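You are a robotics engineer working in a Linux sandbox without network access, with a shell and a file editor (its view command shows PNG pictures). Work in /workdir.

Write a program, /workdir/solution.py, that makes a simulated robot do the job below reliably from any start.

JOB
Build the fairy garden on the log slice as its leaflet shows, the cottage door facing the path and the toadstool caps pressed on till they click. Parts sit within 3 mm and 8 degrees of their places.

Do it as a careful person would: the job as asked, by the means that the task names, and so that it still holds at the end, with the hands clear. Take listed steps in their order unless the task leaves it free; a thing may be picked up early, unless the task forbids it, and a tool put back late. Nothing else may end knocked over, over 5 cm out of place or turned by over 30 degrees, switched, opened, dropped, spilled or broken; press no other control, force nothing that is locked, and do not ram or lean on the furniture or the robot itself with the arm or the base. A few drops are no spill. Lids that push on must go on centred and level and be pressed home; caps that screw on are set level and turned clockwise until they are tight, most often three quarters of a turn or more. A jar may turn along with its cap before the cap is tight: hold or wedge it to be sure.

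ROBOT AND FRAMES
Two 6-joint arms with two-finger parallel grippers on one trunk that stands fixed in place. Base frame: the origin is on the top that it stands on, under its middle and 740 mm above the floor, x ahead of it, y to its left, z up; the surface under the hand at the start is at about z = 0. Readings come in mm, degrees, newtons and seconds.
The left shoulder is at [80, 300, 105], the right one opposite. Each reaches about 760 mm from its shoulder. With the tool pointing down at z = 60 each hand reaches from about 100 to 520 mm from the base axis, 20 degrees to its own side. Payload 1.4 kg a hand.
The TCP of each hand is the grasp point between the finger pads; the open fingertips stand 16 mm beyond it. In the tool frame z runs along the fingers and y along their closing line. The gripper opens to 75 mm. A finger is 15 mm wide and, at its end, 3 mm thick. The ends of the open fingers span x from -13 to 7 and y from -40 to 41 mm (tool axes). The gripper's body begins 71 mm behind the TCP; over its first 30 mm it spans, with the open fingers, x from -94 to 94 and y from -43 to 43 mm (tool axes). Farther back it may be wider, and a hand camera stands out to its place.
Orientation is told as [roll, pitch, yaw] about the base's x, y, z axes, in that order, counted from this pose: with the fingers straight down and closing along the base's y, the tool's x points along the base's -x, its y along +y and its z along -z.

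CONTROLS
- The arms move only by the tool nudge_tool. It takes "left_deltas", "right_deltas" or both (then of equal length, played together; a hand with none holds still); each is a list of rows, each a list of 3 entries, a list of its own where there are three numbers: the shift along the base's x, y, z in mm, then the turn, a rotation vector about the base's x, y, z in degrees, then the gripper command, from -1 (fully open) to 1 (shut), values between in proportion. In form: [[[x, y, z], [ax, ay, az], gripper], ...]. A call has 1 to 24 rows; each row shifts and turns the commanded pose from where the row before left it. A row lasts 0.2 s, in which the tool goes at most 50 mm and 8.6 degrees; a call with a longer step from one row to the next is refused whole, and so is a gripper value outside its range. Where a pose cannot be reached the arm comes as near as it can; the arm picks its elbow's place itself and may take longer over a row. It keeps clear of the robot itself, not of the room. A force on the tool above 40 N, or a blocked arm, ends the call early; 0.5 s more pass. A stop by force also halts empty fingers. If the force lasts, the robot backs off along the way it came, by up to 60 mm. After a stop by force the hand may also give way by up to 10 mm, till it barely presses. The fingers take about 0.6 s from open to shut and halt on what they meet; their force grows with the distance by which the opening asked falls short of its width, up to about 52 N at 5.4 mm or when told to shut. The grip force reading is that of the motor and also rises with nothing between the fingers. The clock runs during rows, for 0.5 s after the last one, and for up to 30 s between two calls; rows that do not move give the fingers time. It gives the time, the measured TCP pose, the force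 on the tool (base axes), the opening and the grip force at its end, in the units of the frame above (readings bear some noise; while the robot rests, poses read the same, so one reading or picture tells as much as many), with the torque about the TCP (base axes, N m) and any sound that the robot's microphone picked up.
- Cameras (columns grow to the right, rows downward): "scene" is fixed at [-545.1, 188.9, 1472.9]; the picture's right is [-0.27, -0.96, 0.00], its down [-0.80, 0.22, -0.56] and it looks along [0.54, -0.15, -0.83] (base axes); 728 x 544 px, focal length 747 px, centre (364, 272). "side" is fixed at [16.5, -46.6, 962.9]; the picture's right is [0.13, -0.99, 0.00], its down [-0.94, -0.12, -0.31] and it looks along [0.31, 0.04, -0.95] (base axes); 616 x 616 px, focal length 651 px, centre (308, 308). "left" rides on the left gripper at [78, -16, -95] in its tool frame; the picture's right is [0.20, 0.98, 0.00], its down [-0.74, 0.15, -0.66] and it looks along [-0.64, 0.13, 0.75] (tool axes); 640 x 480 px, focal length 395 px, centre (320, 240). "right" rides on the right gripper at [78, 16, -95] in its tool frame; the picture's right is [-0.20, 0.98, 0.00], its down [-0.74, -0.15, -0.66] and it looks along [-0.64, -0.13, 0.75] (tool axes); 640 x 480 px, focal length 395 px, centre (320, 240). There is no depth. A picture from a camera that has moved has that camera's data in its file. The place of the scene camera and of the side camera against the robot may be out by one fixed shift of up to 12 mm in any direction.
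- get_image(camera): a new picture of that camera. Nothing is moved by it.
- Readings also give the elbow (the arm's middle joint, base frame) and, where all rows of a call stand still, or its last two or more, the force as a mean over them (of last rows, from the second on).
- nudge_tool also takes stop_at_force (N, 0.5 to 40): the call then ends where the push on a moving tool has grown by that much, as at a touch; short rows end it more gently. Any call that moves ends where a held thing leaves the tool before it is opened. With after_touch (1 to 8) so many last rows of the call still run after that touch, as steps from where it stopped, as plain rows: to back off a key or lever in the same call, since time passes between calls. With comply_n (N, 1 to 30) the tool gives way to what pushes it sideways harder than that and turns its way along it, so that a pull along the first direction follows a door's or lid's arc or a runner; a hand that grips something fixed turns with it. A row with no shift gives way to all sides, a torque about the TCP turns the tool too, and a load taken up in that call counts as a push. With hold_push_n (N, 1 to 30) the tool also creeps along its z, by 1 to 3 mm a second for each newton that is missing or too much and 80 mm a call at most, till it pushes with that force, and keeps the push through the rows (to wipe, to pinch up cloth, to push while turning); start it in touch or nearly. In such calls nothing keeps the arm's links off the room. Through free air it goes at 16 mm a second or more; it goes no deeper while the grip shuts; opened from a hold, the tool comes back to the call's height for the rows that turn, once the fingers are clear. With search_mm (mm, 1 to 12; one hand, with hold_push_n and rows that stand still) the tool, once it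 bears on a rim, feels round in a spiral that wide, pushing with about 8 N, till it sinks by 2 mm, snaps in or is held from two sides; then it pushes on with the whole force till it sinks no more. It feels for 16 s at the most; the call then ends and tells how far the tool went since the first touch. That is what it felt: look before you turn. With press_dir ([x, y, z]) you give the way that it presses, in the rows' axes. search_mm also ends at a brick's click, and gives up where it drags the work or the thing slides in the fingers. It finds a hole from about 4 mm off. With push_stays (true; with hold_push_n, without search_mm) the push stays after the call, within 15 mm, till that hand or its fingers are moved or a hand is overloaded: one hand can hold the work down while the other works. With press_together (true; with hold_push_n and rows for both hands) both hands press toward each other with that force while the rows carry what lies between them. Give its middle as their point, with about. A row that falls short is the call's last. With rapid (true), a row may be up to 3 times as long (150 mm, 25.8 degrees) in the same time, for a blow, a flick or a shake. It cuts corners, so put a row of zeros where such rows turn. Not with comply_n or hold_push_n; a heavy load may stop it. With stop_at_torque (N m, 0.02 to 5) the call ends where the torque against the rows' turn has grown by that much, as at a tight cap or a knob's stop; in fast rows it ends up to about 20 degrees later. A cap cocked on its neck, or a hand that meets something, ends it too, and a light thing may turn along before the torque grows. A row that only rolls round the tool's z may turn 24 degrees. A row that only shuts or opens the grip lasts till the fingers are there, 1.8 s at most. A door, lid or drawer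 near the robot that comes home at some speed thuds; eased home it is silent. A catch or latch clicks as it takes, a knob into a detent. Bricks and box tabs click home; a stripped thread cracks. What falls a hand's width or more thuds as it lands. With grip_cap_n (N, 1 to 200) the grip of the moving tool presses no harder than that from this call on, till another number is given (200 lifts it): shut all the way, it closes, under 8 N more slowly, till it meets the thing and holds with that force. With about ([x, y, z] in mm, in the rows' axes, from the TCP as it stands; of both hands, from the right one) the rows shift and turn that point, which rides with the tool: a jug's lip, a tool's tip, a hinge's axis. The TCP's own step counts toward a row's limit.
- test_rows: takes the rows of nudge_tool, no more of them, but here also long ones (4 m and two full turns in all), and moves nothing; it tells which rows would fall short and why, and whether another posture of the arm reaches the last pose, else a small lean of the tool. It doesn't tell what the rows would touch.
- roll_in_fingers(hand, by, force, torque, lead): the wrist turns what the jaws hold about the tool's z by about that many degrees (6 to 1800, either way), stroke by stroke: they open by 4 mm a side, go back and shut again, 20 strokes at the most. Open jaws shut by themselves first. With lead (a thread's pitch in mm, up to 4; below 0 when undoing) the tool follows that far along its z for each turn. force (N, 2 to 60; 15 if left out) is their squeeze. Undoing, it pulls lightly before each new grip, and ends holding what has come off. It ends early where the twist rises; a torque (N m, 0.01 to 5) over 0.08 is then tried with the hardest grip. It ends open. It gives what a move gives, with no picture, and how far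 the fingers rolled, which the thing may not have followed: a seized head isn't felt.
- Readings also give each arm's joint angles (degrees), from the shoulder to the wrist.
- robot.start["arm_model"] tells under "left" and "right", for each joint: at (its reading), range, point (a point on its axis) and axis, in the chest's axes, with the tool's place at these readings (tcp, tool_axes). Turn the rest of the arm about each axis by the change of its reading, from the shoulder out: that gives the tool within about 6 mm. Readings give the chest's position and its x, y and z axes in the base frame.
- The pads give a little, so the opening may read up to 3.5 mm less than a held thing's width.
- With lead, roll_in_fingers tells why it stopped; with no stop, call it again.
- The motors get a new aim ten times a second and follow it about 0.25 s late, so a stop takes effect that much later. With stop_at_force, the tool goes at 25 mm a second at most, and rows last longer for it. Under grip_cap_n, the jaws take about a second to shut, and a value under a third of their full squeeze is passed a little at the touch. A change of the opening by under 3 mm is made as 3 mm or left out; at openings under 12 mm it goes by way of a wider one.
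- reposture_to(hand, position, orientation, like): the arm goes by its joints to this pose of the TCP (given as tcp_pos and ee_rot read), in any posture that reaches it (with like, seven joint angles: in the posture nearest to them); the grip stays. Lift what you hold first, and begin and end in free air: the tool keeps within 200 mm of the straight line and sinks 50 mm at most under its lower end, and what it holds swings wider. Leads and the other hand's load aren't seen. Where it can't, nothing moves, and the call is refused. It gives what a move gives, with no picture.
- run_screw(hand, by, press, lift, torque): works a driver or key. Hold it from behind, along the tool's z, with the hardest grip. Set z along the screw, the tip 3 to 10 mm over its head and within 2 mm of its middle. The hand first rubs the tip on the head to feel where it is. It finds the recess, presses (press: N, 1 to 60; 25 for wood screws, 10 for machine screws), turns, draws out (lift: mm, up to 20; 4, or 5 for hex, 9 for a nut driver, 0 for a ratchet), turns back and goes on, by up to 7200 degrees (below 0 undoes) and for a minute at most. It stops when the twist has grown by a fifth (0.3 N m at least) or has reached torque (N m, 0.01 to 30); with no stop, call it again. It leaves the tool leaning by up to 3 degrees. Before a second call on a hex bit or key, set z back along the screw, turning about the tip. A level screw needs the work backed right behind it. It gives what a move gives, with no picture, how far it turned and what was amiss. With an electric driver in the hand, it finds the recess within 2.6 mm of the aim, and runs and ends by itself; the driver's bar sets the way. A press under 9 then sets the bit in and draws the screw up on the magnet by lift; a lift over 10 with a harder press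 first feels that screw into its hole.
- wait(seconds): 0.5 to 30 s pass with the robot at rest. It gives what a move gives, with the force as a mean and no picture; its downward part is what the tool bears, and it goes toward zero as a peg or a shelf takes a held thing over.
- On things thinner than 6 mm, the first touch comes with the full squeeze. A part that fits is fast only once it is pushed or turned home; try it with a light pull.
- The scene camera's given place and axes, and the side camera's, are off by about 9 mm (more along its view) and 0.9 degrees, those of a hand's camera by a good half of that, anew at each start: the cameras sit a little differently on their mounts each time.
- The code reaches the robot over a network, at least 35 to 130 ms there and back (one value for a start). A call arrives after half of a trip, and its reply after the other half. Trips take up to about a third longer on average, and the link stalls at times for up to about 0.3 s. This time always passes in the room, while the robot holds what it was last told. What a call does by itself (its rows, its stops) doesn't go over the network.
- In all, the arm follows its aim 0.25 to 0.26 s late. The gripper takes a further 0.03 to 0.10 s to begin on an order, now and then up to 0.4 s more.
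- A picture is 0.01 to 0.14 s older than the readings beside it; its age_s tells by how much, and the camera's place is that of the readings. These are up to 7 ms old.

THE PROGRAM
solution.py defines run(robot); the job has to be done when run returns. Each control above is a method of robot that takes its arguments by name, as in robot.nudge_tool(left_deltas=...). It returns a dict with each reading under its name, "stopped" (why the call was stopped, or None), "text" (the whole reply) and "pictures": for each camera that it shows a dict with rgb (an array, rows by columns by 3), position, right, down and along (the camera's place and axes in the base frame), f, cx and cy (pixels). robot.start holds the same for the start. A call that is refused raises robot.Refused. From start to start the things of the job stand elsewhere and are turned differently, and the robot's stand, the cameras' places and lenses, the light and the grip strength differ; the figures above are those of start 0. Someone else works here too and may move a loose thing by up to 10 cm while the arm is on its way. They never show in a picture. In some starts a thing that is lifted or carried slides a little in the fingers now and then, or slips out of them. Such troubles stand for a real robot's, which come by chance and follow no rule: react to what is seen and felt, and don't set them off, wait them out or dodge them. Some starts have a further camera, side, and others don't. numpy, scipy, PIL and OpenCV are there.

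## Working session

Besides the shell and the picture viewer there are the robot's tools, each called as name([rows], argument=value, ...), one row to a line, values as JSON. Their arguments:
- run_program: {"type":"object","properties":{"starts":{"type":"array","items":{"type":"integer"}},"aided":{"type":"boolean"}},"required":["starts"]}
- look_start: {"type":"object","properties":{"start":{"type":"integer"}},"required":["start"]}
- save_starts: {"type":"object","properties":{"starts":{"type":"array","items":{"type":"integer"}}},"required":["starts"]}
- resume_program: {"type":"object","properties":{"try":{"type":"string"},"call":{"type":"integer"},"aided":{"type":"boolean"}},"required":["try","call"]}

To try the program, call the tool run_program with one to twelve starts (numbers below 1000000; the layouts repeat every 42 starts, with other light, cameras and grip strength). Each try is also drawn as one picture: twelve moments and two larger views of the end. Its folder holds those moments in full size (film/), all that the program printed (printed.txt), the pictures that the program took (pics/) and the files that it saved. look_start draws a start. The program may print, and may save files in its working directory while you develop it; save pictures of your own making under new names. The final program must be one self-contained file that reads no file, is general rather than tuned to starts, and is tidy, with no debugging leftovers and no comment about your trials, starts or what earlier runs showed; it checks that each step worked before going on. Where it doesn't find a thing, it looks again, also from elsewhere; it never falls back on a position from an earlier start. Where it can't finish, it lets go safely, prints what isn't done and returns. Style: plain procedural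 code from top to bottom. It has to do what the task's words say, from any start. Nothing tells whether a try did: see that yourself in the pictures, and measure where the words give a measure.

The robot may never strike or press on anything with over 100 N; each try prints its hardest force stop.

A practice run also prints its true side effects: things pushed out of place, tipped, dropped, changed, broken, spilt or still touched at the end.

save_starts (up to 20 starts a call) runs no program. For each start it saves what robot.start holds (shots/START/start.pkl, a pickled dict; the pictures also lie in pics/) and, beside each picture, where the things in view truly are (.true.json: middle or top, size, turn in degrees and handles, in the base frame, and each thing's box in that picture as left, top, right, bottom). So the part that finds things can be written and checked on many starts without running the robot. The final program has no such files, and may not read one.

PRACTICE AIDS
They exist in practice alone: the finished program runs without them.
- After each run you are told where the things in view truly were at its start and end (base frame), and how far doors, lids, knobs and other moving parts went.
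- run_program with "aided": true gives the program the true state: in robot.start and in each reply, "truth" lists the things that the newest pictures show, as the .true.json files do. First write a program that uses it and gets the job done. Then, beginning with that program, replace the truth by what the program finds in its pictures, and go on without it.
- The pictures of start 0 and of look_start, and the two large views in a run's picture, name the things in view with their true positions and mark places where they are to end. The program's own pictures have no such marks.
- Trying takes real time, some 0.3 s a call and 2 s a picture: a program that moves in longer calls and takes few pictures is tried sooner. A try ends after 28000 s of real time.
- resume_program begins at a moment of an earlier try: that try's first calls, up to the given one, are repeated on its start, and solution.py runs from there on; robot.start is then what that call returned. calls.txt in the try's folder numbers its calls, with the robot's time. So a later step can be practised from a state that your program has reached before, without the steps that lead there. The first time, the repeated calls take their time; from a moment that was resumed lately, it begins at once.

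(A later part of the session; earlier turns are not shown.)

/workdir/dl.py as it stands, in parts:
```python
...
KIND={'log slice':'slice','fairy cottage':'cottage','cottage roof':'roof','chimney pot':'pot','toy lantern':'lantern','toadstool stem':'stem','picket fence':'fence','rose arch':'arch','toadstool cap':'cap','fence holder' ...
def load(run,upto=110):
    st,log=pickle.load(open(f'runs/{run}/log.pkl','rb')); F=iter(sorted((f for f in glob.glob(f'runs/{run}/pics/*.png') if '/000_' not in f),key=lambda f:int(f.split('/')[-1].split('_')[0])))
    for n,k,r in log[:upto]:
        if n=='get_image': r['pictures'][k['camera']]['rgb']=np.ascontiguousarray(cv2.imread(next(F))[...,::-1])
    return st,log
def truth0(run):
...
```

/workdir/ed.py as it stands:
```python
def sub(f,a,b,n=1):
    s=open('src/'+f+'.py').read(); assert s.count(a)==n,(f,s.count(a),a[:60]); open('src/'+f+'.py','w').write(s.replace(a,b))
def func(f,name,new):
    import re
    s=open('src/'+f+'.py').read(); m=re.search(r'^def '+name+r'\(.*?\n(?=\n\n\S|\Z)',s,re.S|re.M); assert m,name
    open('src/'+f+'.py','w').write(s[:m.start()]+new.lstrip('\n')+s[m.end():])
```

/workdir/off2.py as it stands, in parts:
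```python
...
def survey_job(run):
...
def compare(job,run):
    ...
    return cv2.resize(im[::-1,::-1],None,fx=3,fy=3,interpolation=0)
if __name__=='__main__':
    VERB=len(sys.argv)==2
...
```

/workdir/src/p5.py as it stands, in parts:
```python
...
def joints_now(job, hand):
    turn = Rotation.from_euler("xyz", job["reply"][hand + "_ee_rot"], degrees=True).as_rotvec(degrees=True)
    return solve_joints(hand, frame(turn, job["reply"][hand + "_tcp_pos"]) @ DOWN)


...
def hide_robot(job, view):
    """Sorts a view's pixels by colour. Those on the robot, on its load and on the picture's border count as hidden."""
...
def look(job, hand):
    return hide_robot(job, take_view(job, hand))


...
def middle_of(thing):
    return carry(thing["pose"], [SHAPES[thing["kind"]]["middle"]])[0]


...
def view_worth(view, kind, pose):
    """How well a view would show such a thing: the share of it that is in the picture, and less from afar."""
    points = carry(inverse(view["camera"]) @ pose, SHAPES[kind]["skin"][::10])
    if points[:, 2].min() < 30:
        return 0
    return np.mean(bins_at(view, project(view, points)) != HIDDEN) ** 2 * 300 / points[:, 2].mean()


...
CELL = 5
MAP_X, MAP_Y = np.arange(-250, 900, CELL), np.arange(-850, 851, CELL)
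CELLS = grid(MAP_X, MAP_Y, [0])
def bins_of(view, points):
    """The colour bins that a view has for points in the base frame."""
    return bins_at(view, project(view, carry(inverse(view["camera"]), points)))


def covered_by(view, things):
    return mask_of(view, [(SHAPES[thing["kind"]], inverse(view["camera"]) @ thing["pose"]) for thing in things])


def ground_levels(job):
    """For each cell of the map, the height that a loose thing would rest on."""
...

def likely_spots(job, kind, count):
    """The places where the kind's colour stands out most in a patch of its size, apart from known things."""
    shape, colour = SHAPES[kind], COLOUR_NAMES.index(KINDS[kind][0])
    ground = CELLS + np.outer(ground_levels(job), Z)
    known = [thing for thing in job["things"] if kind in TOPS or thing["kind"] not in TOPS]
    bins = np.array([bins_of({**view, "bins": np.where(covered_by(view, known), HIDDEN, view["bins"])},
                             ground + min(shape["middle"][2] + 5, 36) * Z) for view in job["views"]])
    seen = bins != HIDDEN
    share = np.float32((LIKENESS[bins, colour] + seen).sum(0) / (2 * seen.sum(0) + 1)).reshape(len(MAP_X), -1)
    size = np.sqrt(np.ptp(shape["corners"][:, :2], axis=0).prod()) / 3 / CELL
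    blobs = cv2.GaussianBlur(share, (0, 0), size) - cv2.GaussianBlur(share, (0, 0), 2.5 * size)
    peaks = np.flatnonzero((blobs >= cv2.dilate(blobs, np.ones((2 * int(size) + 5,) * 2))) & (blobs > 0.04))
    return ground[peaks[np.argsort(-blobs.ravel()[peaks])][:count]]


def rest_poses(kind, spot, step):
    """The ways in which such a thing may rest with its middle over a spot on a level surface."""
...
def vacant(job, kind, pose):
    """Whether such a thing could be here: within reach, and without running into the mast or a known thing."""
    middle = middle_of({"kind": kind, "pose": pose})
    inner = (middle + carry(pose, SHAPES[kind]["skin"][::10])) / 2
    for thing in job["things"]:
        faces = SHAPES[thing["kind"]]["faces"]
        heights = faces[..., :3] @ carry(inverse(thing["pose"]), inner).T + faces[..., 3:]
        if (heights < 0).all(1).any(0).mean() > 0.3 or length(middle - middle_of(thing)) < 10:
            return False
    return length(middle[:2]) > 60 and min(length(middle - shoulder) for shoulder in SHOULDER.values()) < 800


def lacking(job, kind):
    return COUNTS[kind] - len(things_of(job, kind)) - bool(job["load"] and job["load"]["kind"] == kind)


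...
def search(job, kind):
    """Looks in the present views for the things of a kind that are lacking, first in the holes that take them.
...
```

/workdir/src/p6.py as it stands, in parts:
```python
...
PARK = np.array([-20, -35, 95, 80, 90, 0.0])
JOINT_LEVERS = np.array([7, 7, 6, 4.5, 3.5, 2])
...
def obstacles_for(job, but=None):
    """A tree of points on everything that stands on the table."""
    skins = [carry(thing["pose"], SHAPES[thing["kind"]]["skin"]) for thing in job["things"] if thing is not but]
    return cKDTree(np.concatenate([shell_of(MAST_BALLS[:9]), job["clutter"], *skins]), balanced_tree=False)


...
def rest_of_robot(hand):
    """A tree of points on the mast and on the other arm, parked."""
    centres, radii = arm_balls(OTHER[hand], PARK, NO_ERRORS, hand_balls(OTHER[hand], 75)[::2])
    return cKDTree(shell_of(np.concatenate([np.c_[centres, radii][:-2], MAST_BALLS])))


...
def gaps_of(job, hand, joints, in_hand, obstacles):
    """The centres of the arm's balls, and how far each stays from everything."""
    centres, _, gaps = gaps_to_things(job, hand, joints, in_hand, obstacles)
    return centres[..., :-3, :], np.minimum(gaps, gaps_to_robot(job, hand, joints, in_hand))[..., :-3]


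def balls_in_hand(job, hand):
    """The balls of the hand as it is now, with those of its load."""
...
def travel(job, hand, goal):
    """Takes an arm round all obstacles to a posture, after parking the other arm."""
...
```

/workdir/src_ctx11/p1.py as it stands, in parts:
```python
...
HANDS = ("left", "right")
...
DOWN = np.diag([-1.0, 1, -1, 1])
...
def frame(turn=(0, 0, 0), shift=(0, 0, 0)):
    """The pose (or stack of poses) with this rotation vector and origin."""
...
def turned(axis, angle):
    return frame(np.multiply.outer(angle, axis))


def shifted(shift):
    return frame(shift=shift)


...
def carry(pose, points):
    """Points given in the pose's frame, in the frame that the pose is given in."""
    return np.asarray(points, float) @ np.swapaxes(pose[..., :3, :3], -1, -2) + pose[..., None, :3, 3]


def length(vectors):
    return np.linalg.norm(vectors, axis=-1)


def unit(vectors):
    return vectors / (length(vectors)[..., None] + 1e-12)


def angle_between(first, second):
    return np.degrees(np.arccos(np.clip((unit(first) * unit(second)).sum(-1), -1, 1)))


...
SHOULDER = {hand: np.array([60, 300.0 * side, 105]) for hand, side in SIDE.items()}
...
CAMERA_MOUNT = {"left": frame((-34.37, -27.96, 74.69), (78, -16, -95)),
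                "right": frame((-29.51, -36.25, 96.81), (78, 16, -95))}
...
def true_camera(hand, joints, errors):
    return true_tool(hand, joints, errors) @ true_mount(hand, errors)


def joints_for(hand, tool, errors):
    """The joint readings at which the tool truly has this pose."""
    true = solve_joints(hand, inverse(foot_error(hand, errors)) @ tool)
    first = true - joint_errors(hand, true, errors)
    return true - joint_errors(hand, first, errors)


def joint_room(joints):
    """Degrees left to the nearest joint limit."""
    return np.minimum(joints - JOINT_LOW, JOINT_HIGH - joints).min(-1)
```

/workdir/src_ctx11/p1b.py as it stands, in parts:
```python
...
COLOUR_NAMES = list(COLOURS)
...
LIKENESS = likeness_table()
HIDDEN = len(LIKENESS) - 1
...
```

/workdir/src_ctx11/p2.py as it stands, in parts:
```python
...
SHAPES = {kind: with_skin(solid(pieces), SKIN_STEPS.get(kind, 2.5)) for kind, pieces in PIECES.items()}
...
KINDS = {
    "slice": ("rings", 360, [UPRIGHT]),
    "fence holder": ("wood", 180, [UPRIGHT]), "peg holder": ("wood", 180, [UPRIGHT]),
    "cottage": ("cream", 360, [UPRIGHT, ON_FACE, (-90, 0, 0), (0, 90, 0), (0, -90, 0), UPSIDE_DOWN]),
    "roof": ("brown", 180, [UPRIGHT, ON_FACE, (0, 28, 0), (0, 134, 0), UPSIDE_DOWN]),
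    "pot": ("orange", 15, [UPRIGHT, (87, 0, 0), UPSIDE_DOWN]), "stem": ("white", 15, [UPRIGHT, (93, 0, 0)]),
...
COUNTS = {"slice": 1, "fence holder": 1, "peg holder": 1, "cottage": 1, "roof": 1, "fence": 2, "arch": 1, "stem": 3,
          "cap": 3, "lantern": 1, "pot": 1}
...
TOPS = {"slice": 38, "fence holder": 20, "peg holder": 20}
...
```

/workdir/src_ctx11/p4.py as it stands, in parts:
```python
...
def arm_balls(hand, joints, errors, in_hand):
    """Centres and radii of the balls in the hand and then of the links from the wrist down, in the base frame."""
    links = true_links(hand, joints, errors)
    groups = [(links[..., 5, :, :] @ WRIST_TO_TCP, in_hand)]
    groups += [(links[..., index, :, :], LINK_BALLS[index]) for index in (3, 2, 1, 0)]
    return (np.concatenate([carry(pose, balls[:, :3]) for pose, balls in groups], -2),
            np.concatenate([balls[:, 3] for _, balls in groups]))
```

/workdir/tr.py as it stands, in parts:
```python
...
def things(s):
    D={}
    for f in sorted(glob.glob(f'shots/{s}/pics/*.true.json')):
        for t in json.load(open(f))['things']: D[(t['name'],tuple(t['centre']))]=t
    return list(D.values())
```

```bash
cd /workdir && cp -r src src_ctx12 && grep -n -A14 "^KINDS" src/p2.py; grep -n -A6 "^COUNTS\|^SOCKETS\|^TOPS\|^SEATS" src/p2.py; cat dl.py; cat runs/029_start840038/say.txt | head -60 | cut -c1-220
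```

```text
153:KINDS = {
154-    "slice": ("rings", 360, [UPRIGHT]),
155-    "fence holder": ("wood", 180, [UPRIGHT]), "peg holder": ("wood", 180, [UPRIGHT]),
156-    "cottage": ("cream", 360, [UPRIGHT, ON_FACE, (-90, 0, 0), (0, 90, 0), (0, -90, 0), UPSIDE_DOWN]),
157-    "roof": ("brown", 180, [UPRIGHT, ON_FACE, (0, 28, 0), (0, 134, 0), UPSIDE_DOWN]),
158-    "pot": ("orange", 15, [UPRIGHT, (87, 0, 0), UPSIDE_DOWN]), "stem": ("white", 15, [UPRIGHT, (93, 0, 0)]),
159-    "cap": ("red", 15, [UPRIGHT, UPSIDE_DOWN]), "lantern": ("yellow", 15, [(89, 0, 0)]),
160-    "fence": ("white", 180, [ON_FACE]), "arch": ("green", 180, [ON_FACE]),
161-}
162-# How many there are of each kind, in the order in which they are looked for.
163-COUNTS = {"slice": 1, "fence holder": 1, "peg holder": 1, "cottage": 1, "roof": 1, "fence": 2, "arch": 1, "stem": 3,
164-          "cap": 3, "lantern": 1, "pot": 1}
165-# The things that others stand on or in: the heights of their tops, and their holes.
166-TOPS = {"slice": 38, "fence holder": 20, "peg holder": 20}
167-SOCKETS = {"slice": SEATS, "fence holder": {kind: [(0, y, 9, 0) for y in (-44, 0, 44)] for kind in ("fence", "arch")},
111:SEATS = {"cottage": [(0, 52, 28, 0)], "roof": [(0, 52, 80, 0)], "pot": [(0, 52, 108, 0)],
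112-         "stem": [(-70, 60, 27, 0), (-84, 6, 27, 0), (76, 52, 27, 0)],
113-         "cap": [(-70, 60, 66, 0), (-84, 6, 66, 0), (76, 52, 66, 0)],
114-         "lantern": [(56, -6, 27, 0)], "fence": [(-66, -59, 27, -28), (66, -59, 27, 28)], "arch": [(0, -88, 27, 0)]}
115-ARCH_RIMS = list(zip(half_round(18, 55, 7), half_round(26, 55, 7)))
116-
117-PIECES = {
--
163:COUNTS = {"slice": 1, "fence holder": 1, "peg holder": 1, "cottage": 1, "roof": 1, "fence": 2, "arch": 1, "stem": 3,
164-          "cap": 3, "lantern": 1, "pot": 1}
165-# The things that others stand on or in: the heights of their tops, and their holes.
166:TOPS = {"slice": 38, "fence holder": 20, "peg holder": 20}
167:SOCKETS = {"slice": SEATS, "fence holder": {kind: [(0, y, 9, 0) for y in (-44, 0, 44)] for kind in ("fence", "arch")},
168-           "peg holder": {kind: [(x, 0, 9.5, 0) for x in range(-84, 85, 42)] for kind in ("lantern", "pot")}}
import pickle,glob,numpy as np,cv2,json
from scipy.spatial.transform import Rotation
KIND={'log slice':'slice','fairy cottage':'cottage','cottage roof':'roof','chimney pot':'pot','toy lantern':'lantern','toadstool stem':'stem','picket fence':'fence','rose arch':'arch','toadstool cap':'cap','fence holder':'fence holder','peg holder':'peg holder'}
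def load(run,upto=110):
    st,log=pickle.load(open(f'runs/{run}/log.pkl','rb')); F=iter(sorted((f for f in glob.glob(f'runs/{run}/pics/*.png') if '/000_' not in f),key=lambda f:int(f.split('/')[-1].split('_')[0])))
    for n,k,r in log[:upto]:
        if n=='get_image': r['pictures'][k['camera']]['rgb']=np.ascontiguousarray(cv2.imread(next(F))[...,::-1])
    return st,log
def truth0(run):
    from tr import things
    s=int(run.split('start')[1]); D={}
    st,log=pickle.load(open(f'runs/{run}/log.pkl','rb'))
    for T in [st.get('truth',[])]+[r.get('truth',[]) for n,k,r in log[:50] if n=='get_image']+[things(s%42)]:
        for t in T:
            if t['name'] in KIND and not any(u['name']==t['name'] and np.hypot(*(np.array(u['centre'])-t['centre'])[:2])<6 for u in D.values()): D[len(D)]=t
    return list(D.values())
4 10s ====== cottage (0, 52, 28, 0)
5 10s travel left [[-10.0, -38.0, 91.0, 82.0, 75.0, 80.0]]
42 64s travel right [[-10.0, -38.0, 91.0, 82.0, 75.0, 80.0]]
78 118s mount left [0.03999999910593033, -0.029999999329447746, 4.309999942779541] [-0.07, 0.1, 0.05, -1.82, 1.07, 5.64] 0.54 396
78 118s mount right [-0.009999999776482582, -0.009999999776482582, 4.210000038146973] [0.44, -0.15, -0.53, -3.66, -0.3, -4.4] 0.55 402
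78 118s slice []
78 118s slice [(0.86, 317.0, 31.0), (0.35, 914.0, 405.0), (0.21, 386.0, 674.0), (0.2, 632.0, -669.0), (0.13, 167.0, -674.0)]
78 118s confirm slice [306.82, 35.61, 26.5] 0.74 [0.75, 0.75, 0.78, 0.77, 0.7, 0.76, 0.79, 0.74]
78 118s fence holder []
78 118s fence holder [(0.68, 418.0, -209.0), (0.52, 686.0, -777.0), (0.51, 883.0, 352.0), (0.46, 685.0, -657.0), (0.45, 107.0, -656.0), (0.45, 255.0, 311.0)]
78 118s choose [0.63, 0.17] [[0.0, 0.0, 120.0], [0.0, 0.0, 42.0]]
78 118s confirm fence holder [415.12, -207.6, 10.0] 0.58 [0.62, 0.6, 0.56, 0.61, 0.65, 0.58, 0.54, 0.57]
78 118s peg holder []
78 118s peg holder [(0.86, 256.0, 316.0), (0.49, 718.0, -658.0), (0.47, 691.0, -831.0), (0.44, 385.0, 678.0), (0.44, 89.0, -697.0), (0.3, 926.0, 346.0)]
78 118s choose [0.81, 0.09] [[0.0, 0.0, 90.0], [0.0, 0.0, 48.0]]
78 118s confirm peg holder [254.72, 318.19, 10.0] 0.76 [0.56, 0.8, 0.78, 0.88, 0.76, 0.87, 0.82, 0.78]
78 118s cottage [(-0.04, 357.0, 38.0)]
78 118s cottage [(0.82, 133.0, -145.0), (0.51, -96.0, 90.0), (0.47, -92.0, -120.0), (0.46, -69.0, 590.0), (0.42, 473.0, 260.0), (0.3, 584.0, 243.0)]
78 118s choose [0.73, 0.53, 0.25, 0.35] [[0.0, 0.0, 45.0], [-0.0, -0.0, -135.0], [0.0, 0.0, 105.0], [0.0, 0.0, -45.0]]
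78 118s confirm cottage [134.31, -145.65, 30.05] 0.66 [0.74, 0.73, 0.63, 0.64, 0.68]
78 118s roof [(0.04, 358.0, 35.0)]
78 118s roof [(0.88, 225.0, -269.0), (0.48, 357.0, 718.0), (0.46, 512.0, -23.0), (0.3, 579.0, 123.0)]
78 118s choose [0.57, 0.29, 0.23, 0.56, 0.19] [[0.0, 0.0, 0.0], [40.0, 5.0, -160.0], [0.0, 0.0, 90.0], [0.0, 0.0, 165.0], [22.0, 22.0, -88.0]]
78 118s confirm roof [225.7, -268.47, 19.2] 0.62 [0.54, 0.57, 0.57, 0.67, 0.7, 0.58, 0.76, 0.84]
78 118s fence [(0.88, 378.0, -230.0), (0.87, 417.0, -207.0), (0.01, 454.0, -183.0), (-0.0, 247.0, -28.0), (-0.01, 249.0, 103.0)]
78 118s confirm fence [377.76, -228.54, 32.25] 0.58 [0.7, 0.69, 0.7, 0.72, 0.37, 0.33, 0.62]
78 118s confirm fence [415.58, -205.93, 32.25] 0.56 [0.63, 0.68, 0.57, 0.6, 0.46, 0.66, 0.42, 0.52]
78 118s arch [(0.62, 457.0, -183.0), (0.02, 377.0, -229.0), (-0.0, 219.0, 39.0), (-0.01, 418.0, -205.0)]
78 118s confirm arch [453.66, -183.23, 49.5] 0.4 [0.4, 0.33, 0.41, 0.44, 0.38, 0.46, 0.44, 0.41]
78 118s stem [(0.01, 359.0, -40.0), (-0.0, 313.0, 122.0), (-0.01, 367.0, 108.0)]
78 118s stem [(0.73, 181.0, 405.0), (0.73, 117.0, 208.0), (0.6, 34.0, -27.0), (0.59, 38.0, 23.0), (0.53, -72.0, 458.0), (0.5, -78.0, -445.0), (0.48, -72.0, 545.0), (0.44, 319.0, -768.0)]
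78 118s choose [0.57, 0.15, 0.11, 0.12, 0.09] [[0.0, 0.0, 0.0], [43.0, -104.0, -99.0], [91.0, 24.0, 23.0], [78.0, 60.0, 57.0], [71.0, -71.0, -68.0]]
78 118s confirm stem [180.63, 404.12, 23.5] 0.54 [0.64, 0.53, 0.51, 0.53, 0.49, 0.68]
78 118s choose [0.5, 0.18, 0.17, 0.11, 0.1] [[0.0, 0.0, 0.0], [91.0, -24.0, -23.0], [43.0, 104.0, 99.0], [78.0, -60.0, -57.0], [71.0, 71.0, 68.0]]
78 118s confirm stem [117.62, 208.01, 23.5] 0.47 [0.55, 0.37, 0.52, 0.5]
78 118s choose [0.13, 0.07, 0.17, 0.1, 0.18] [[92.0, -12.0, -12.0], [43.0, 104.0, 99.0], [0.0, -131.0, -124.0], [78.0, 60.0, 57.0], [0.0, 0.0, 0.0]]
78 118s confirm stem [-69.94, 425.59, 23.5] 0.12 [0.15]
78 118s choose [0.09, 0.15, 0.15, 0.1, 0.08] [[16.0, 123.0, 116.0], [0.0, 0.0, 0.0], [92.0, 12.0, 12.0], [30.0, -114.0, -108.0], [91.0, -24.0, -23.0]]
78 118s confirm stem [-63.2, -410.66, 23.5] 0.1 [0.13]
78 118s choose [0.17, 0.2, 0.1, 0.06] [[92.0, -12.0, -12.0], [0.0, -131.0, -124.0], [91.0, 24.0, 23.0], [78.0, -60.0, -57.0]]
78 118s confirm stem [-76.83, 524.47, 8.0] 0.17 [0.2]
78 118s choose [0.17, 0.08, 0.1, 0.06] [[0.0, 0.0, 0.0], [30.0, -114.0, -108.0], [91.0, 24.0, 23.0], [63.0, -83.0, -78.0]]
78 118s confirm stem [318.69, -768.2, 23.5] 0.13 [0.19, 0.15, 0.08]
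78 118s cap [(0.05, 357.0, -38.0), (0.04, 374.0, 109.0), (-0.0, 314.0, 123.0)]
78 118s cap [(0.67, 98.0, 143.0), (0.61, 348.0, 323.0), (0.59, 225.0, 519.0), (0.55, 393.0, 741.0), (0.38, -87.0, 435.0), (0.31, 734.0, 18.0), (0.31, -76.0, -441.0), (0.23, -86.0, 154.0)]
78 118s choose [0.46, 0.55] [[-180.0, -0.0, -0.0], [0.0, 0.0, 0.0]]
78 118s confirm cap [98.57, 144.45, 9.5] 0.49 [0.52, 0.49, 0.55, 0.48]
78 118s choose [0.52, 0.46] [[0.0, 0.0, 0.0], [-180.0, -0.0, -0.0]]
78 118s confirm cap [347.5, 324.89, 9.5] 0.46 [0.53, 0.44, 0.49, 0.56, 0.4, 0.43]
78 118s choose [0.52, 0.39] [[0.0, 0.0, 0.0], [-180.0, -0.0, -0.0]]
78 118s confirm cap [226.06, 517.28, 9.5] 0.44 [0.51, 0.51, 0.41, 0.39]
78 118s lantern [(0.79, 256.0, 405.0), (0.11, 255.0, 363.0), (0.07, 249.0, 235.0), (0.03, 251.0, 321.0), (0.01, 250.0, 278.0), (0.01, 300.0, -17.0)]
78 118s confirm lantern [255.77, 405.06, 49.25] 0.67 [0.64, 0.78, 0.61, 0.57, 0.82, 0.64, 0.74]
78 118s pot [(0.24, 255.0, 404.0), (0.11, 354.0, 46.0), (0.1, 254.0, 363.0), (0.1, 247.0, 234.0), (0.02, 254.0, 321.0), (0.01, 252.0, 277.0)]
78 118s pot [(0.7, 375.0, 401.0), (0.58, 377.0, 701.0), (0.54, 378.0, 697.0), (0.51, 368.0, 728.0), (0.21, 548.0, -28.0), (0.09, 510.0, -810.0)]
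78 118s choose [0.69, 0.36, 0.11, 0.17, 0.09] [[0.0, 0.0, 0.0], [-180.0, -0.0, -0.0], [67.0, -67.0, -71.0], [67.0, 67.0, 71.0], [15.0, -116.0, -122.0]]
78 118s confirm pot [374.28, 400.62, 17.05] 0.59 [0.7, 0.67, 0.63, 0.59, 0.58, 0.7, 0.55, 0.45]
78 118s stem [(0.01, 357.0, -38.0), (-0.0, 313.0, 123.0), (-0.01, 367.0, 109.0)]
78 118s stem [(0.61, 34.0, -24.0), (0.59, 38.0, -23.0), (0.56, -102.0, 421.0), (0.55, 41.0, 11.0), (0.5, -71.0, 543.0), (0.5, -78.0, -444.0)]
78 118s choose [0.07, 0.13, 0.17, 0.2, 0.11] [[43.0, 104.0, 99.0], [92.0, -12.0, -12.0], [0.0, -131.0, -124.0], [0.0, 0.0, 0.0], [78.0, 60.0, 57.0]]
```

```bash
cd /workdir && cat > t42.py <<'EOF'
"""Caches survey jobs (views with bins only): t42.py part"""
import off2; from off2 import *
import zlib
off2.VERB=False
runs={}
for d in sorted(glob.glob('runs/02[1268]_start*')+glob.glob('runs/027_start8*')+glob.glob('runs/019_start*')+glob.glob('runs/018_start*')+glob.glob('runs/029_start*')): runs[int(d.split('start')[1])%42]=d[5:]
R=sorted(set(runs.values())|{d[5:] for d in glob.glob('runs/02[1-9]_start*') if int(d.split('start')[1])%42 in (4,19,22,37,38,24,27,35)})
print(len(R))
os.makedirs('v/sv',exist_ok=True)
for run in R[int(sys.argv[1])::2]:
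    if os.path.exists(f'v/sv/{run}.pkl'): continue
    try: job=survey_job(run)
    except Exception as e: print(run,'ERR',e); continue
    for k in [*COUNTS,'slice']: search(job,k)
    print(run,[x for x in compare(job,run) if 'holder' not in x and 'dyaw -179' not in x and 'dyaw 179' not in x],[k for k in COUNTS if lacking(job,k)],flush=True)
    job['robot']=None
    for v in job['views']: v['smooth']=v['smooth'].shape; v.pop('slopes',None)
    open(f'v/sv/{run}.pkl','wb').write(zlib.compress(pickle.dumps(job),1))
EOF
df -h . | tail -1; (python t42.py 0 > a.log 2>&1 &) ; (python t42.py 1 > b.log 2>&1 &) ; sleep 60; cat a.log b.log; cat src/p1b.py | head -70; grep -n -A12 "def bins_at\|def mask_of" src/p3.py
```

```text
/dev/vda        252G   14G   68G  17% /
51
021_start35 ['gauge 6.0 1.14 err 1.2/3.0', 'MISS toadstool cap [15.0, 417.0, 10.0]'] ['cap']
021_start38 ['gauge 6.0 -0.44 err 0.3/1.0', 'MISS toadstool stem [310.0, 306.0, 8.0]'] ['stem']
51
021_start37 ['gauge 5.5 -0.58 err 0.8/1.4'] []
022_start420004 ['gauge 10.1 1.25 err 0.8/1.4', 'MISS toadstool stem [166.0, 374.0, 8.0]'] ['stem']


# ---------------------------------------------------------------- colours

# Means and spreads of log(red / green), log(blue / green) and log brightness, counted from the table's own.
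COLOURS = {
    "table": (0, 0, -0.15, 0.03, 0.03, 0.35), "grey": (0.14, 0.17, -0.65, 0.04, 0.07, 0.4),
    "white": (0.16, 0.12, 0.25, 0.04, 0.05, 0.35), "stone": (0.14, 0.18, 0.15, 0.04, 0.05, 0.25),
    "wood": (0.3, -0.07, 0.25, 0.05, 0.05, 0.35), "rings": (0.3, -0.13, 0.3, 0.06, 0.05, 0.25),
    "bark": (0.28, 0, -0.45, 0.04, 0.06, 0.5), "dark": (0.43, -0.27, -0.8, 0.1, 0.18, 0.45),
    "leaf": (0.06, -0.55, -0.55, 0.12, 0.22, 0.45), "cream": (0.19, -0.01, 0.15, 0.035, 0.045, 0.4),
    "shade": (0.24, -0.05, -0.55, 0.035, 0.055, 0.35), "blue": (-0.2, 0.55, -0.5, 0.2, 0.15, 0.4),
    "yellow": (0.27, -0.48, 0.05, 0.05, 0.12, 0.35), "brown": (0.48, -0.02, -0.35, 0.05, 0.04, 0.35),
    "orange": (0.71, -0.2, -0.4, 0.09, 0.09, 0.35), "red": (0.95, 0.07, -0.25, 0.28, 0.08, 0.45),
    "black": (0.18, 0.12, -0.8, 0.1, 0.1, 0.3), "green": (-0.28, -0.22, -0.4, 0.16, 0.12, 0.35),
}
COLOUR_NAMES = list(COLOURS)
STONE, WHITE = COLOUR_NAMES.index("stone"), COLOUR_NAMES.index("white")
RAGGED = ("bark", "rings", "leaf")
BIN_LOW, BIN_STEP, BIN_COUNTS = np.array([-0.6, -0.9, -2]), np.array([0.025, 0.025, 0.25]), np.array([76, 64, 12])


def likeness_table():
    """For each bin of colour space and each colour, from -1 (unlike) to 1 (as like as any other colour)."""
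    values = np.array(list(COLOURS.values()))
    bins = BIN_LOW + BIN_STEP * (grid(*map(range, BIN_COUNTS)) + 0.5)
    unlikeness = (((bins[:, None] - values[:, :3]) / values[:, 3:]) ** 2).sum(-1) / 2
    excess = unlikeness - np.minimum(unlikeness.min(1, keepdims=True), 4)
    return np.vstack([np.clip(2 - excess / 1.5, -1, 1), np.zeros(len(values))]).astype(np.float32)


LIKENESS = likeness_table()
HIDDEN = len(LIKENESS) - 1


def colour_features(smooth):
    return np.log(smooth + 6.0, dtype=np.float32) @ np.float32([[1, 0, 1 / 3], [-1, -1, 1 / 3], [0, 1, 1 / 3]])


def colour_bins(smooth, grey):
    """Each pixel's bin of colour space, counted from the table. The fingers' grey tells which pixels show that."""
    features, expected = colour_features(smooth), grey - COLOURS["grey"][:3]
    few = features[::5, ::5].reshape(-1, 3)
    table = few[(length((few - expected)[:, :2]) < 0.1) & (few[:, 2] > expected[2] - 1.1)]
    lowest = np.median(np.vstack([table, np.tile(expected, (150, 1))]), 0) + BIN_LOW
    steps = np.clip((features - np.float32(lowest)) / np.float32(BIN_STEP), 0, BIN_COUNTS - 1).astype(np.uint16)
    return steps @ np.uint16([BIN_COUNTS[1] * BIN_COUNTS[2], BIN_COUNTS[2], 1])
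14:def bins_at(view, pixels):
15-    """The colour bins at these pixels. The picture's border counts as hidden, and so does all beyond it."""
16-    columns, rows = np.moveaxis(np.clip(pixels + 0.5, 0, 2 * view["centre"]).astype(int), -1, 0)
17-    return view["bins"][rows, columns]
18-
19-
20:def mask_of(view, scene):
21-    """Where the (shape, pose) pairs show in a view. Poses are in the camera's frame."""
22-    mask = np.zeros(view["smooth"].shape[:2], np.uint8)
23-    for points in (carry(pose, corners) for shape, pose in scene for corners in shape["pieces"]):
24-        if points[:, 2].min() > 10:
25-            cv2.fillConvexPoly(mask, cv2.convexHull(project(view, points).round().astype(np.int32)), 1)
26-    return mask
27-
28-
29-def match_colours(view, shape, pose, others, reach):
30-    """Slides the shape across the picture, by up to reach mm, to where the colours bear it out best.
31-
32-    Poses are in the camera's frame. Gives the score (1 at best, 0 for nothing there), the share of the shape that
```

```bash
cd /workdir && cat src/p4.py; sleep 420; cat a.log b.log
```

```text
# ---------------------------------------------------------------- the robot's bulk, as balls (x, y, z, radius)

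FINGER_BALLS = np.concatenate([
    np.linspace((6.5 - front, front, z, front), (x + back, back, z, back), count) for z, x, front, back, count in (
        (14.3, -6, 1.7, 1.6, 4), (10.5, -10, 2, 1.8, 4), (6, -14, 2.4, 2, 5), (1, -19, 2.8, 2.2, 5),
        (-5, -24, 3.3, 2.5, 5), (-12, -31, 4, 3, 5), (-21, -40, 6, 4, 5), (-32, -52, 9, 5, 5),
        (-45, -67, 12, 7, 5), (-59, -94, 14, 9, 6))])
HAND_BALLS = np.concatenate([np.c_[grid((-80, -55, -32, -8), (-30, 0, 30), [-78]), np.full(12, 16)],
                             np.linspace((-44, 0, -105, 32), (-44, 0, -185, 32), 4)])
CAMERA_BALLS = np.array([(0, 0, -115, 10), (22, 4, -113, 10), (44, 8, -110, 10), (64, 12, -107, 10),
                         (87, 18, -105, 22)])
LINK_BALLS = [np.linspace((0, 0, -85, 36), (10, 0, 0, 50), 3), np.linspace((0, 0, 45, 38), (0, 0, 264, 42), 6),
              np.linspace((-60, 0, 30, 38), (-60, 0, 245, 40), 6),
              np.array([(0, 0, 40, 36), (-45, 0, 74.5, 34), (-70, 0, 74.5, 38)])]
MAST_BALLS = np.concatenate([np.c_[grid((-17, 17), (-17, 17), (10, 32)), np.full(8, 25)], [(0, 0, 70, 38)],
                             np.linspace((0, 0, 100, 28), (-120, 0, 400, 28), 9)])


def hand_balls(hand, opening):
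    """The balls of the fingers and then of the rest of the hand, in the tool's frame."""
    finger = FINGER_BALLS + (0, opening / 2, 0, 0)
    return np.concatenate([finger, finger * (1, -1, 1, 1), CAMERA_BALLS * (1, -SIDE[hand], 1, 1), HAND_BALLS])


def arm_balls(hand, joints, errors, in_hand):
    """Centres and radii of the balls in the hand and then of the links from the wrist down, in the base frame."""
    links = true_links(hand, joints, errors)
    groups = [(links[..., 5, :, :] @ WRIST_TO_TCP, in_hand)]
    groups += [(links[..., index, :, :], LINK_BALLS[index]) for index in (3, 2, 1, 0)]
    return (np.concatenate([carry(pose, balls[:, :3]) for pose, balls in groups], -2),
            np.concatenate([balls[:, 3] for _, balls in groups]))
51
021_start35 ['gauge 6.0 1.14 err 1.2/3.0', 'MISS toadstool cap [15.0, 417.0, 10.0]'] ['cap']
021_start38 ['gauge 6.0 -0.44 err 0.3/1.0', 'MISS toadstool stem [310.0, 306.0, 8.0]'] ['stem']
022_start420019 ['gauge 6.3 0.03 err 0.7/1.8'] []
022_start420035 ['gauge 7.2 1.55 err 0.9/1.8', 'MISS toadstool cap [15.0, 417.0, 10.0]'] ['cap']
026_start420021 ['gauge 3.9 0.08 err 0.5/1.5'] []
026_start840000 ['gauge 11.8 0.23 err 0.4/2.5'] []
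026_start840002 ['gauge 5.3 0.26 err 0.6/1.0'] []
026_start840006 ['gauge 3.3 0.02 err 0.4/0.7'] []
026_start840013 ['gauge 6.7 0.73 err 0.6/1.3'] []
027_start840003 ['gauge 6.7 0.61 err 0.7/1.3'] []
027_start840009 ['gauge 9.8 0.93 err 0.5/0.9'] []
027_start840011 ['gauge 10.6 -0.52 err 0.4/0.9'] []
027_start840016 ['gauge 10.8 1.29 err 0.9/1.3'] []
027_start840018 ['gauge 1.9 -0.12 err 0.6/1.3'] []
027_start840020 ['gauge 11.5 -0.58 err 0.4/1.0'] []
028_start840023 ['gauge 3.0 0.20 err 0.5/0.9'] []
028_start840025 ['gauge 6.8 0.71 err 0.6/1.1'] []
028_start840028 ['gauge 6.4 -0.38 err 0.6/1.3'] []
51
021_start37 ['gauge 5.5 -0.58 err 0.8/1.4'] []
022_start420004 ['gauge 10.1 1.25 err 0.8/1.4', 'MISS toadstool stem [166.0, 374.0, 8.0]'] ['stem']
022_start420027 ['gauge 2.4 -0.28 err 0.5/1.4'] []
026_start420004 ['gauge 11.9 1.38 err 0.6/1.3', 'MISS toadstool stem [166.0, 374.0, 8.0]'] ['stem']
026_start700040 ['gauge 3.7 -0.19 err 0.8/1.8'] []
026_start840001 ['gauge 6.7 0.47 err 0.5/0.9'] []
026_start840005 ['gauge 7.3 -0.25 err 0.5/1.5'] []
026_start840007 ['gauge 5.6 -0.81 err 0.8/1.5'] []
026_start840015 ['gauge 7.0 0.02 err 0.6/1.4'] []
027_start840008 ['gauge 3.4 0.21 err 0.6/1.1'] []
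027_start840010 ['gauge 6.7 -0.01 err 0.7/1.7'] []
027_start840014 ['gauge 2.5 0.59 err 0.4/1.1'] []
027_start840017 ['gauge 5.2 0.20 err 0.5/1.3'] []
027_start840019 ['gauge 6.5 0.31 err 0.7/1.7'] []
028_start840022 ['gauge 13.2 0.56 err 0.5/1.1'] []
028_start840024 ['gauge 7.6 0.71 err 0.4/1.8'] []
028_start840027 ['gauge 2.4 -0.20 err 0.4/1.4'] []
028_start840031 ['gauge 6.4 -0.47 err 0.8/1.0'] []
```

```bash
cd /workdir && cat > t43.py <<'EOF'
"""Rank of the true things among likely spots, for variants"""
import off2; from off2 import *
import zlib
off2.VERB=False
def loadsv(run):
    job=pickle.loads(zlib.decompress(open(f'v/sv/{run}.pkl','rb').read()))
    for v in job['views']: v['smooth']=np.zeros(v['smooth'],np.uint8)
    return job
def blobs_for(job,kind,heights,hide_known=True):
    shape, colour = SHAPES[kind], COLOUR_NAMES.index(KINDS[kind][0])
    ground = CELLS + np.outer(ground_levels(job), Z)
    known = [thing for thing in job["things"] if kind in TOPS or thing["kind"] not in TOPS]
    views=[{**view, "bins": np.where(covered_by(view, known), HIDDEN, view["bins"])} for view in job['views']]
    out=[]
    for h in heights:
        bins = np.array([bins_of(view, ground + h * Z) for view in views])
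        seen = bins != HIDDEN
        share = np.float32((LIKENESS[bins, colour] + seen).sum(0) / (2 * seen.sum(0) + 1)).reshape(len(MAP_X), -1)
        size = np.sqrt(np.ptp(shape["corners"][:, :2], axis=0).prod()) / 3 / CELL
        out.append(cv2.GaussianBlur(share, (0, 0), size) - cv2.GaussianBlur(share, (0, 0), 2.5 * size))
    return ground,size,out
def peaks_of(ground,size,blobs,mask=None):
    ok=(blobs >= cv2.dilate(blobs, np.ones((2 * int(size) + 5,) * 2))) & (blobs > 0.04)
    if mask is not None: ok&=mask.reshape(ok.shape)
    peaks = np.flatnonzero(ok); peaks=peaks[np.argsort(-blobs.ravel()[peaks])]
    return ground[peaks],blobs.ravel()[peaks]
if __name__=='__main__':
  reach=(length(CELLS)>60)&(np.min([length(CELLS-s) for s in SHOULDER.values()],0)<800)
  for f in sorted(glob.glob('v/sv/*.pkl')):
    run=os.path.basename(f)[:-4]; job=loadsv(run); allthings=job['things']; T=truth0(run); line=[]
    for kind in sys.argv[1].split(','):
        order=list(COUNTS); job['things']=[t for t in allthings if order.index(t['kind'])<order.index(kind)]
        mid=min(SHAPES[kind]['middle'][2]+5,36)
        ground,size,(A,B)=blobs_for(job,kind,(mid,12))
        tr=[t for t in T if KIND[t['name']]==kind and t['centre'][2]<45]
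        for t in tr:
            res=[]
            for blobs,mask in ((A,None),(A,reach),(np.maximum(A,B),reach),(B,reach)):
                P,s=peaks_of(ground,size,blobs,mask); d=length(P[:,:2]-t['centre'][:2]); i=np.flatnonzero(d<26)
                res.append((int(i[0]),round(float(s[i[0]]),2),int(d[i[0]])) if len(i) else None)
            if any(r is None or r[0]>COUNTS[kind]+1 for r in res): line.append((kind,t['centre'],t['tilt'],res))
    for l in line: print(run,*l,flush=True)
EOF
sleep 200; tail -n 9 a.log b.log; python t43.py stem,cap,pot
```

```text
==> a.log <==
028_start840028 ['gauge 6.4 -0.38 err 0.6/1.3'] []
028_start840032 ['gauge 3.2 0.35 err 0.5/1.5'] []
028_start840034 ['gauge 2.5 0.20 err 0.6/1.5'] []
029_start840012 ['gauge 13.0 -0.76 err 0.7/1.3'] []
029_start840029 ['gauge 7.7 -0.22 err 0.3/0.8'] []
029_start840035 ['gauge 6.5 1.43 err 0.8/1.6', 'MISS toadstool cap [15.0, 417.0, 10.0]'] ['cap']
029_start840037 ['gauge 4.5 -0.58 err 0.5/1.1'] []
029_start840039 ['gauge 10.3 0.72 err 0.7/2.0'] []
029_start840041 ['gauge 3.0 0.75 err 0.5/1.1', 'MISS toadstool stem [-65.0, -55.0, 24.0]'] ['stem']

==> b.log <==
028_start840027 ['gauge 2.4 -0.20 err 0.4/1.4'] []
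028_start840031 ['gauge 6.4 -0.47 err 0.8/1.0'] []
028_start840033 ['gauge 7.2 0.74 err 0.7/1.6'] []
029_start840004 ['gauge 13.5 1.50 err 0.6/1.8', 'MISS toadstool stem [166.0, 374.0, 8.0]'] ['stem']
029_start840027 ['gauge 2.1 -0.29 err 0.6/1.1'] []
029_start840030 ['gauge 14.8 0.87 err 0.6/1.7'] []
029_start840036 ['gauge 4.6 -0.78 err 0.5/2.0'] []
029_start840038 ['gauge 6.6 -0.49 err 0.3/0.8', 'MISS toadstool stem [310.0, 306.0, 8.0]'] ['stem']
029_start840040 ['gauge 4.2 -0.31 err 0.6/1.4'] []
021_start38 stem [310.0, 306.0, 8.0] 93 [(13, 0.26, 20), (10, 0.26, 20), (2, 0.42, 10), (2, 0.42, 10)]
022_start420004 stem [166.0, 374.0, 8.0] 93 [(10, 0.25, 19), (7, 0.25, 19), (2, 0.43, 19), (2, 0.43, 19)]
026_start420004 stem [166.0, 374.0, 8.0] 93 [(9, 0.27, 19), (5, 0.27, 19), (2, 0.42, 19), (2, 0.42, 19)]
028_start840022 stem [201.0, 64.0, 8.0] 93 [(15, 0.26, 16), (12, 0.26, 16), (2, 0.45, 11), (2, 0.45, 11)]
029_start840004 stem [166.0, 374.0, 8.0] 93 [(18, 0.24, 23), (14, 0.24, 23), (2, 0.42, 25), (2, 0.42, 25)]
029_start840030 stem [598.0, 549.0, 24.0] 0 [None, None, (2, 0.42, 22), (1, 0.42, 22)]
029_start840030 stem [528.0, 237.0, 24.0] 0 [(1, 0.43, 17), (1, 0.43, 17), (1, 0.43, 17), None]
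029_start840037 stem [205.0, 228.0, 8.0] 93 [(6, 0.31, 10), (4, 0.31, 10), (2, 0.44, 2), (2, 0.44, 2)]
029_start840038 stem [310.0, 306.0, 8.0] 93 [(19, 0.24, 20), (14, 0.24, 20), (2, 0.42, 17), (2, 0.42, 17)]
```

```bash
cd /workdir && cat > e7.py <<'EOF'
from ed import *
func('p5','likely_spots','''
def in_reach(points):
    """Whether points lie clear of the mast and near enough to an arm."""
    nearest = np.min([length(points - shoulder) for shoulder in SHOULDER.values()], 0)
    return (length(points[..., :2]) > 60) & (nearest < 800)


def likely_spots(job, kind, count):
    """The places where the kind's colour stands out most in a patch of its size, apart from known things."""
    colour, ground = COLOUR_NAMES.index(KINDS[kind][0]), CELLS + np.outer(ground_levels(job), Z)
    size = np.sqrt(np.ptp(SHAPES[kind]["corners"][:, :2], axis=0).prod()) / 3 / CELL
    heights = [middle_of({"kind": kind, "pose": pose})[2] + 5 for pose in rest_poses(kind, 0 * Z, 360)]
    known = [thing for thing in job["things"] if kind in TOPS or thing["kind"] not in TOPS]
    views = [{**view, "bins": np.where(covered_by(view, known), HIDDEN, view["bins"])} for view in job["views"]]
    blobs = np.zeros((len(MAP_X), len(MAP_Y)), np.float32)
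    for height in {min(heights), max(heights)}:
        bins = np.array([bins_of(view, ground + height * Z) for view in views])
        seen = bins != HIDDEN
        share = np.float32((LIKENESS[bins, colour] + seen).sum(0) / (2 * seen.sum(0) + 1)).reshape(blobs.shape)
        blobs = np.maximum(blobs, cv2.GaussianBlur(share, (0, 0), size) - cv2.GaussianBlur(share, (0, 0), 2.5 * size))
    peaks = np.flatnonzero((blobs >= cv2.dilate(blobs, np.ones((2 * int(size) + 5,) * 2))) & (blobs > 0.04))
    spots = ground[peaks[np.argsort(-blobs.ravel()[peaks])]]
    return spots[in_reach(spots)][:count]
''')
sub('p5','''    return length(middle[:2]) > 60 and min(length(middle - shoulder) for shoulder in SHOULDER.values()) < 800
''','''    return in_reach(middle)
''')
func('p6','look_at','''
def viewpoints(job, hand, point, distance, side, scatter):
    """Postures in which a hand's camera shows a point, each after its cost. Scatter lets it lie off the middle."""
    yaws, rolls, pitches = job["random"].uniform((-180, -40, -45), (180, 40, 45), (1500, 3)).T
    ways = unit((0, -0.29, 1) + job["random"].uniform(-scatter, scatter, (1500, 3)) * (1, 0.4, 0))
    spots = carry(CAMERA_MOUNT[hand], ways * distance * job["random"].uniform(0.85, 1.25, (1500, 1)))
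    tools = frame(np.outer(yaws, Z), point) @ turned(X, rolls) @ turned(Y, pitches) @ DOWN @ shifted(-spots)
    joints = joints_for(hand, tools, job["errors"][hand])
    able = joint_room(joints) > 6
    joints, eyes = joints[able], (tools[able] @ CAMERA_MOUNT[hand])[:, :3, 3]
    earlier = np.array([PARK] + [view["joints"] for view in job["views"] if view["hand"] == hand])
    costs = angle_between(eyes - point, side) / 25 + length((joints - joints_now(job, hand)) * JOINT_LEVERS) / 500
    costs += 4 * np.exp(-length((joints[:, None] - earlier) * JOINT_LEVERS).min(1) / 200) + 5 * scatter
    order, obstacles = np.argsort(costs)[:150], obstacles_for(job)
    joints, eyes, costs = joints[order], eyes[order], costs[order]
    sight_lines = point + unit(eyes - point) * np.linspace(60, 0.8 * distance, 8)[:, None, None]
    for tree, margin in ((obstacles, 12), (rest_of_robot(hand), 30)):
        costs += 3 * (tree.query(sight_lines, distance_upper_bound=margin)[0] < margin).any(0)
    centres, radii = arm_balls(hand, joints, job["errors"][hand], np.zeros((0, 4)))
    costs += 4 * (length(sight_lines[:, :, None] - centres) < radii + 8).any((0, 2))
    free = gaps_of(job, hand, joints, balls_in_hand(job, hand), obstacles)[1].min(1) > 21
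    return [(cost, hand, posture) for cost, posture in zip(costs[free], joints[free])]


def look_at(job, hands, point, distance, side=Z):
    """Takes a view of a point from a new posture, at about this distance and from about this side, if it can."""
    options = [option for hand in hands for farther, scatter in ((1, 0), (1.1, 0.4), (1.5, 0.55))
               for option in viewpoints(job, hand, point, farther * distance, side, scatter)]
    for _, hand, joints in sorted(options, key=lambda option: option[0])[:6]:
        with contextlib.suppress(NoWay):
            travel(job, hand, joints)
            look(job, hand)
            return
''')
EOF
python e7.py && grep -n "look_at" src/*.py && cat > t44.py <<'EOF'
import off2; from off2 import *
off2.VERB=False
job=pickle.load(open('v/lay35.pkl','rb'))
job['reply']=load('029_start840035',80)[1][77][2] if 'left_tcp_pos' in load('029_start840035',80)[1][77][2] else job['reply']
print([joints_now(job,h).round() for h in HANDS])
for point in np.array([(22,417,10),(30,170,10),(-40,420,10),(-50,200,10),(130,300,10),(-65,-55,20),(300,0,30),(600,500,20),(20,-430,10)],float):
    t0=time.time()
    options = [(*option,farther) for hand in HANDS for farther, scatter in ((1, 0), (1.1, 0.4), (1.5, 0.55)) for option in viewpoints(job, hand, point, farther * 260, Z, scatter)]
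    dt=time.time()-t0; out=[]
    for cost,hand,j,far in sorted(options,key=lambda o:o[0])[:5]:
        v=dict(smooth=np.zeros((480,640,3),np.uint8)+100,focal=395.,centre=np.array([319.5,239.5]),hand=hand,joints=j,camera=true_camera(hand,j,job['errors'][hand]),opening=75); v['other joints']=PARK
        hide_robot(job,v); out.append((round(float(cost),1),hand[0],far,round(float(view_worth(v,'cap',shifted(point*(1,1,0)))),2)))
    print(point,len(options),'%.1fs'%dt,out)
EOF
python t44.py
```

```text
src/p6.py:231:def look_at(job, hands, point, distance, side=Z):
src/p8.py:42:            look_at(job, HANDS, leads[0], 260)
src/p8.py:75:        look_at(job, HANDS, middle_of(thing), 240)
src/p8.py:89:        look_at(job, HANDS, point, 280)
src/p8.py:114:        look_at(job, HANDS, middle_of(cottage), 200, Z - poses[best, :3, 1] * (-1) ** looks)
[array([-20., -35.,  94.,  80.,  90.,  -0.]), array([-21., -35.,  95.,  80.,  89.,  -1.])]
[ 22. 417.  10.] 27 0.2s [(4.6, 'l', 1.1, 1.3), (4.7, 'l', 1.1, 1.24), (4.8, 'l', 1.1, 1.36), (4.8, 'l', 1.1, 1.33), (4.9, 'l', 1.1, 1.2)]
[ 30. 170.  10.] 231 0.3s [(2.1, 'r', 1, 1.18), (2.1, 'r', 1, 1.05), (2.1, 'r', 1, 1.21), (2.2, 'r', 1, 1.01), (2.2, 'r', 1, 1.1)]
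[-40. 420.  10.] 30 0.2s [(2.2, 'l', 1, 1.39), (2.6, 'l', 1, 1.39), (2.9, 'l', 1, 1.36), (3.9, 'l', 1.1, 1.28), (4.6, 'l', 1.1, 1.3)]
[-50. 200.  10.] 137 0.2s [(2.4, 'r', 1, 0.98), (2.5, 'r', 1, 0.99), (2.5, 'r', 1, 1.09), (2.6, 'r', 1, 1.13), (2.6, 'r', 1, 0.97)]
[130. 300.  10.] 209 0.3s [(2.5, 'r', 1, 1.12), (2.6, 'r', 1, 1.17), (2.6, 'r', 1, 1.05), (2.6, 'r', 1, 1.3), (2.7, 'r', 1, 1.1)]
[-65. -55.  20.] 204 0.3s [(2.4, 'r', 1, 0.99), (2.5, 'r', 1, 1.04), (2.5, 'r', 1, 1.07), (2.7, 'r', 1, 1.04), (2.7, 'r', 1, 1.15)]
[300.   0.  30.] 706 0.8s [(1.4, 'r', 1, 0.97), (1.5, 'l', 1, 0.94), (1.5, 'r', 1, 0.95), (1.6, 'l', 1, 1.08), (1.7, 'r', 1, 1.2)]
[600. 500.  20.] 277 0.3s [(2.1, 'l', 1, 1.01), (2.1, 'l', 1, 1.03), (2.1, 'l', 1, 1.18), (2.1, 'l', 1, 0.93), (2.2, 'l', 1, 1.08)]
[  20. -430.   10.] 54 0.2s [(2.2, 'r', 1, 1.35), (2.3, 'r', 1, 1.36), (2.5, 'r', 1, 1.31), (2.5, 'r', 1, 1.22), (2.5, 'r', 1, 1.29)]
```

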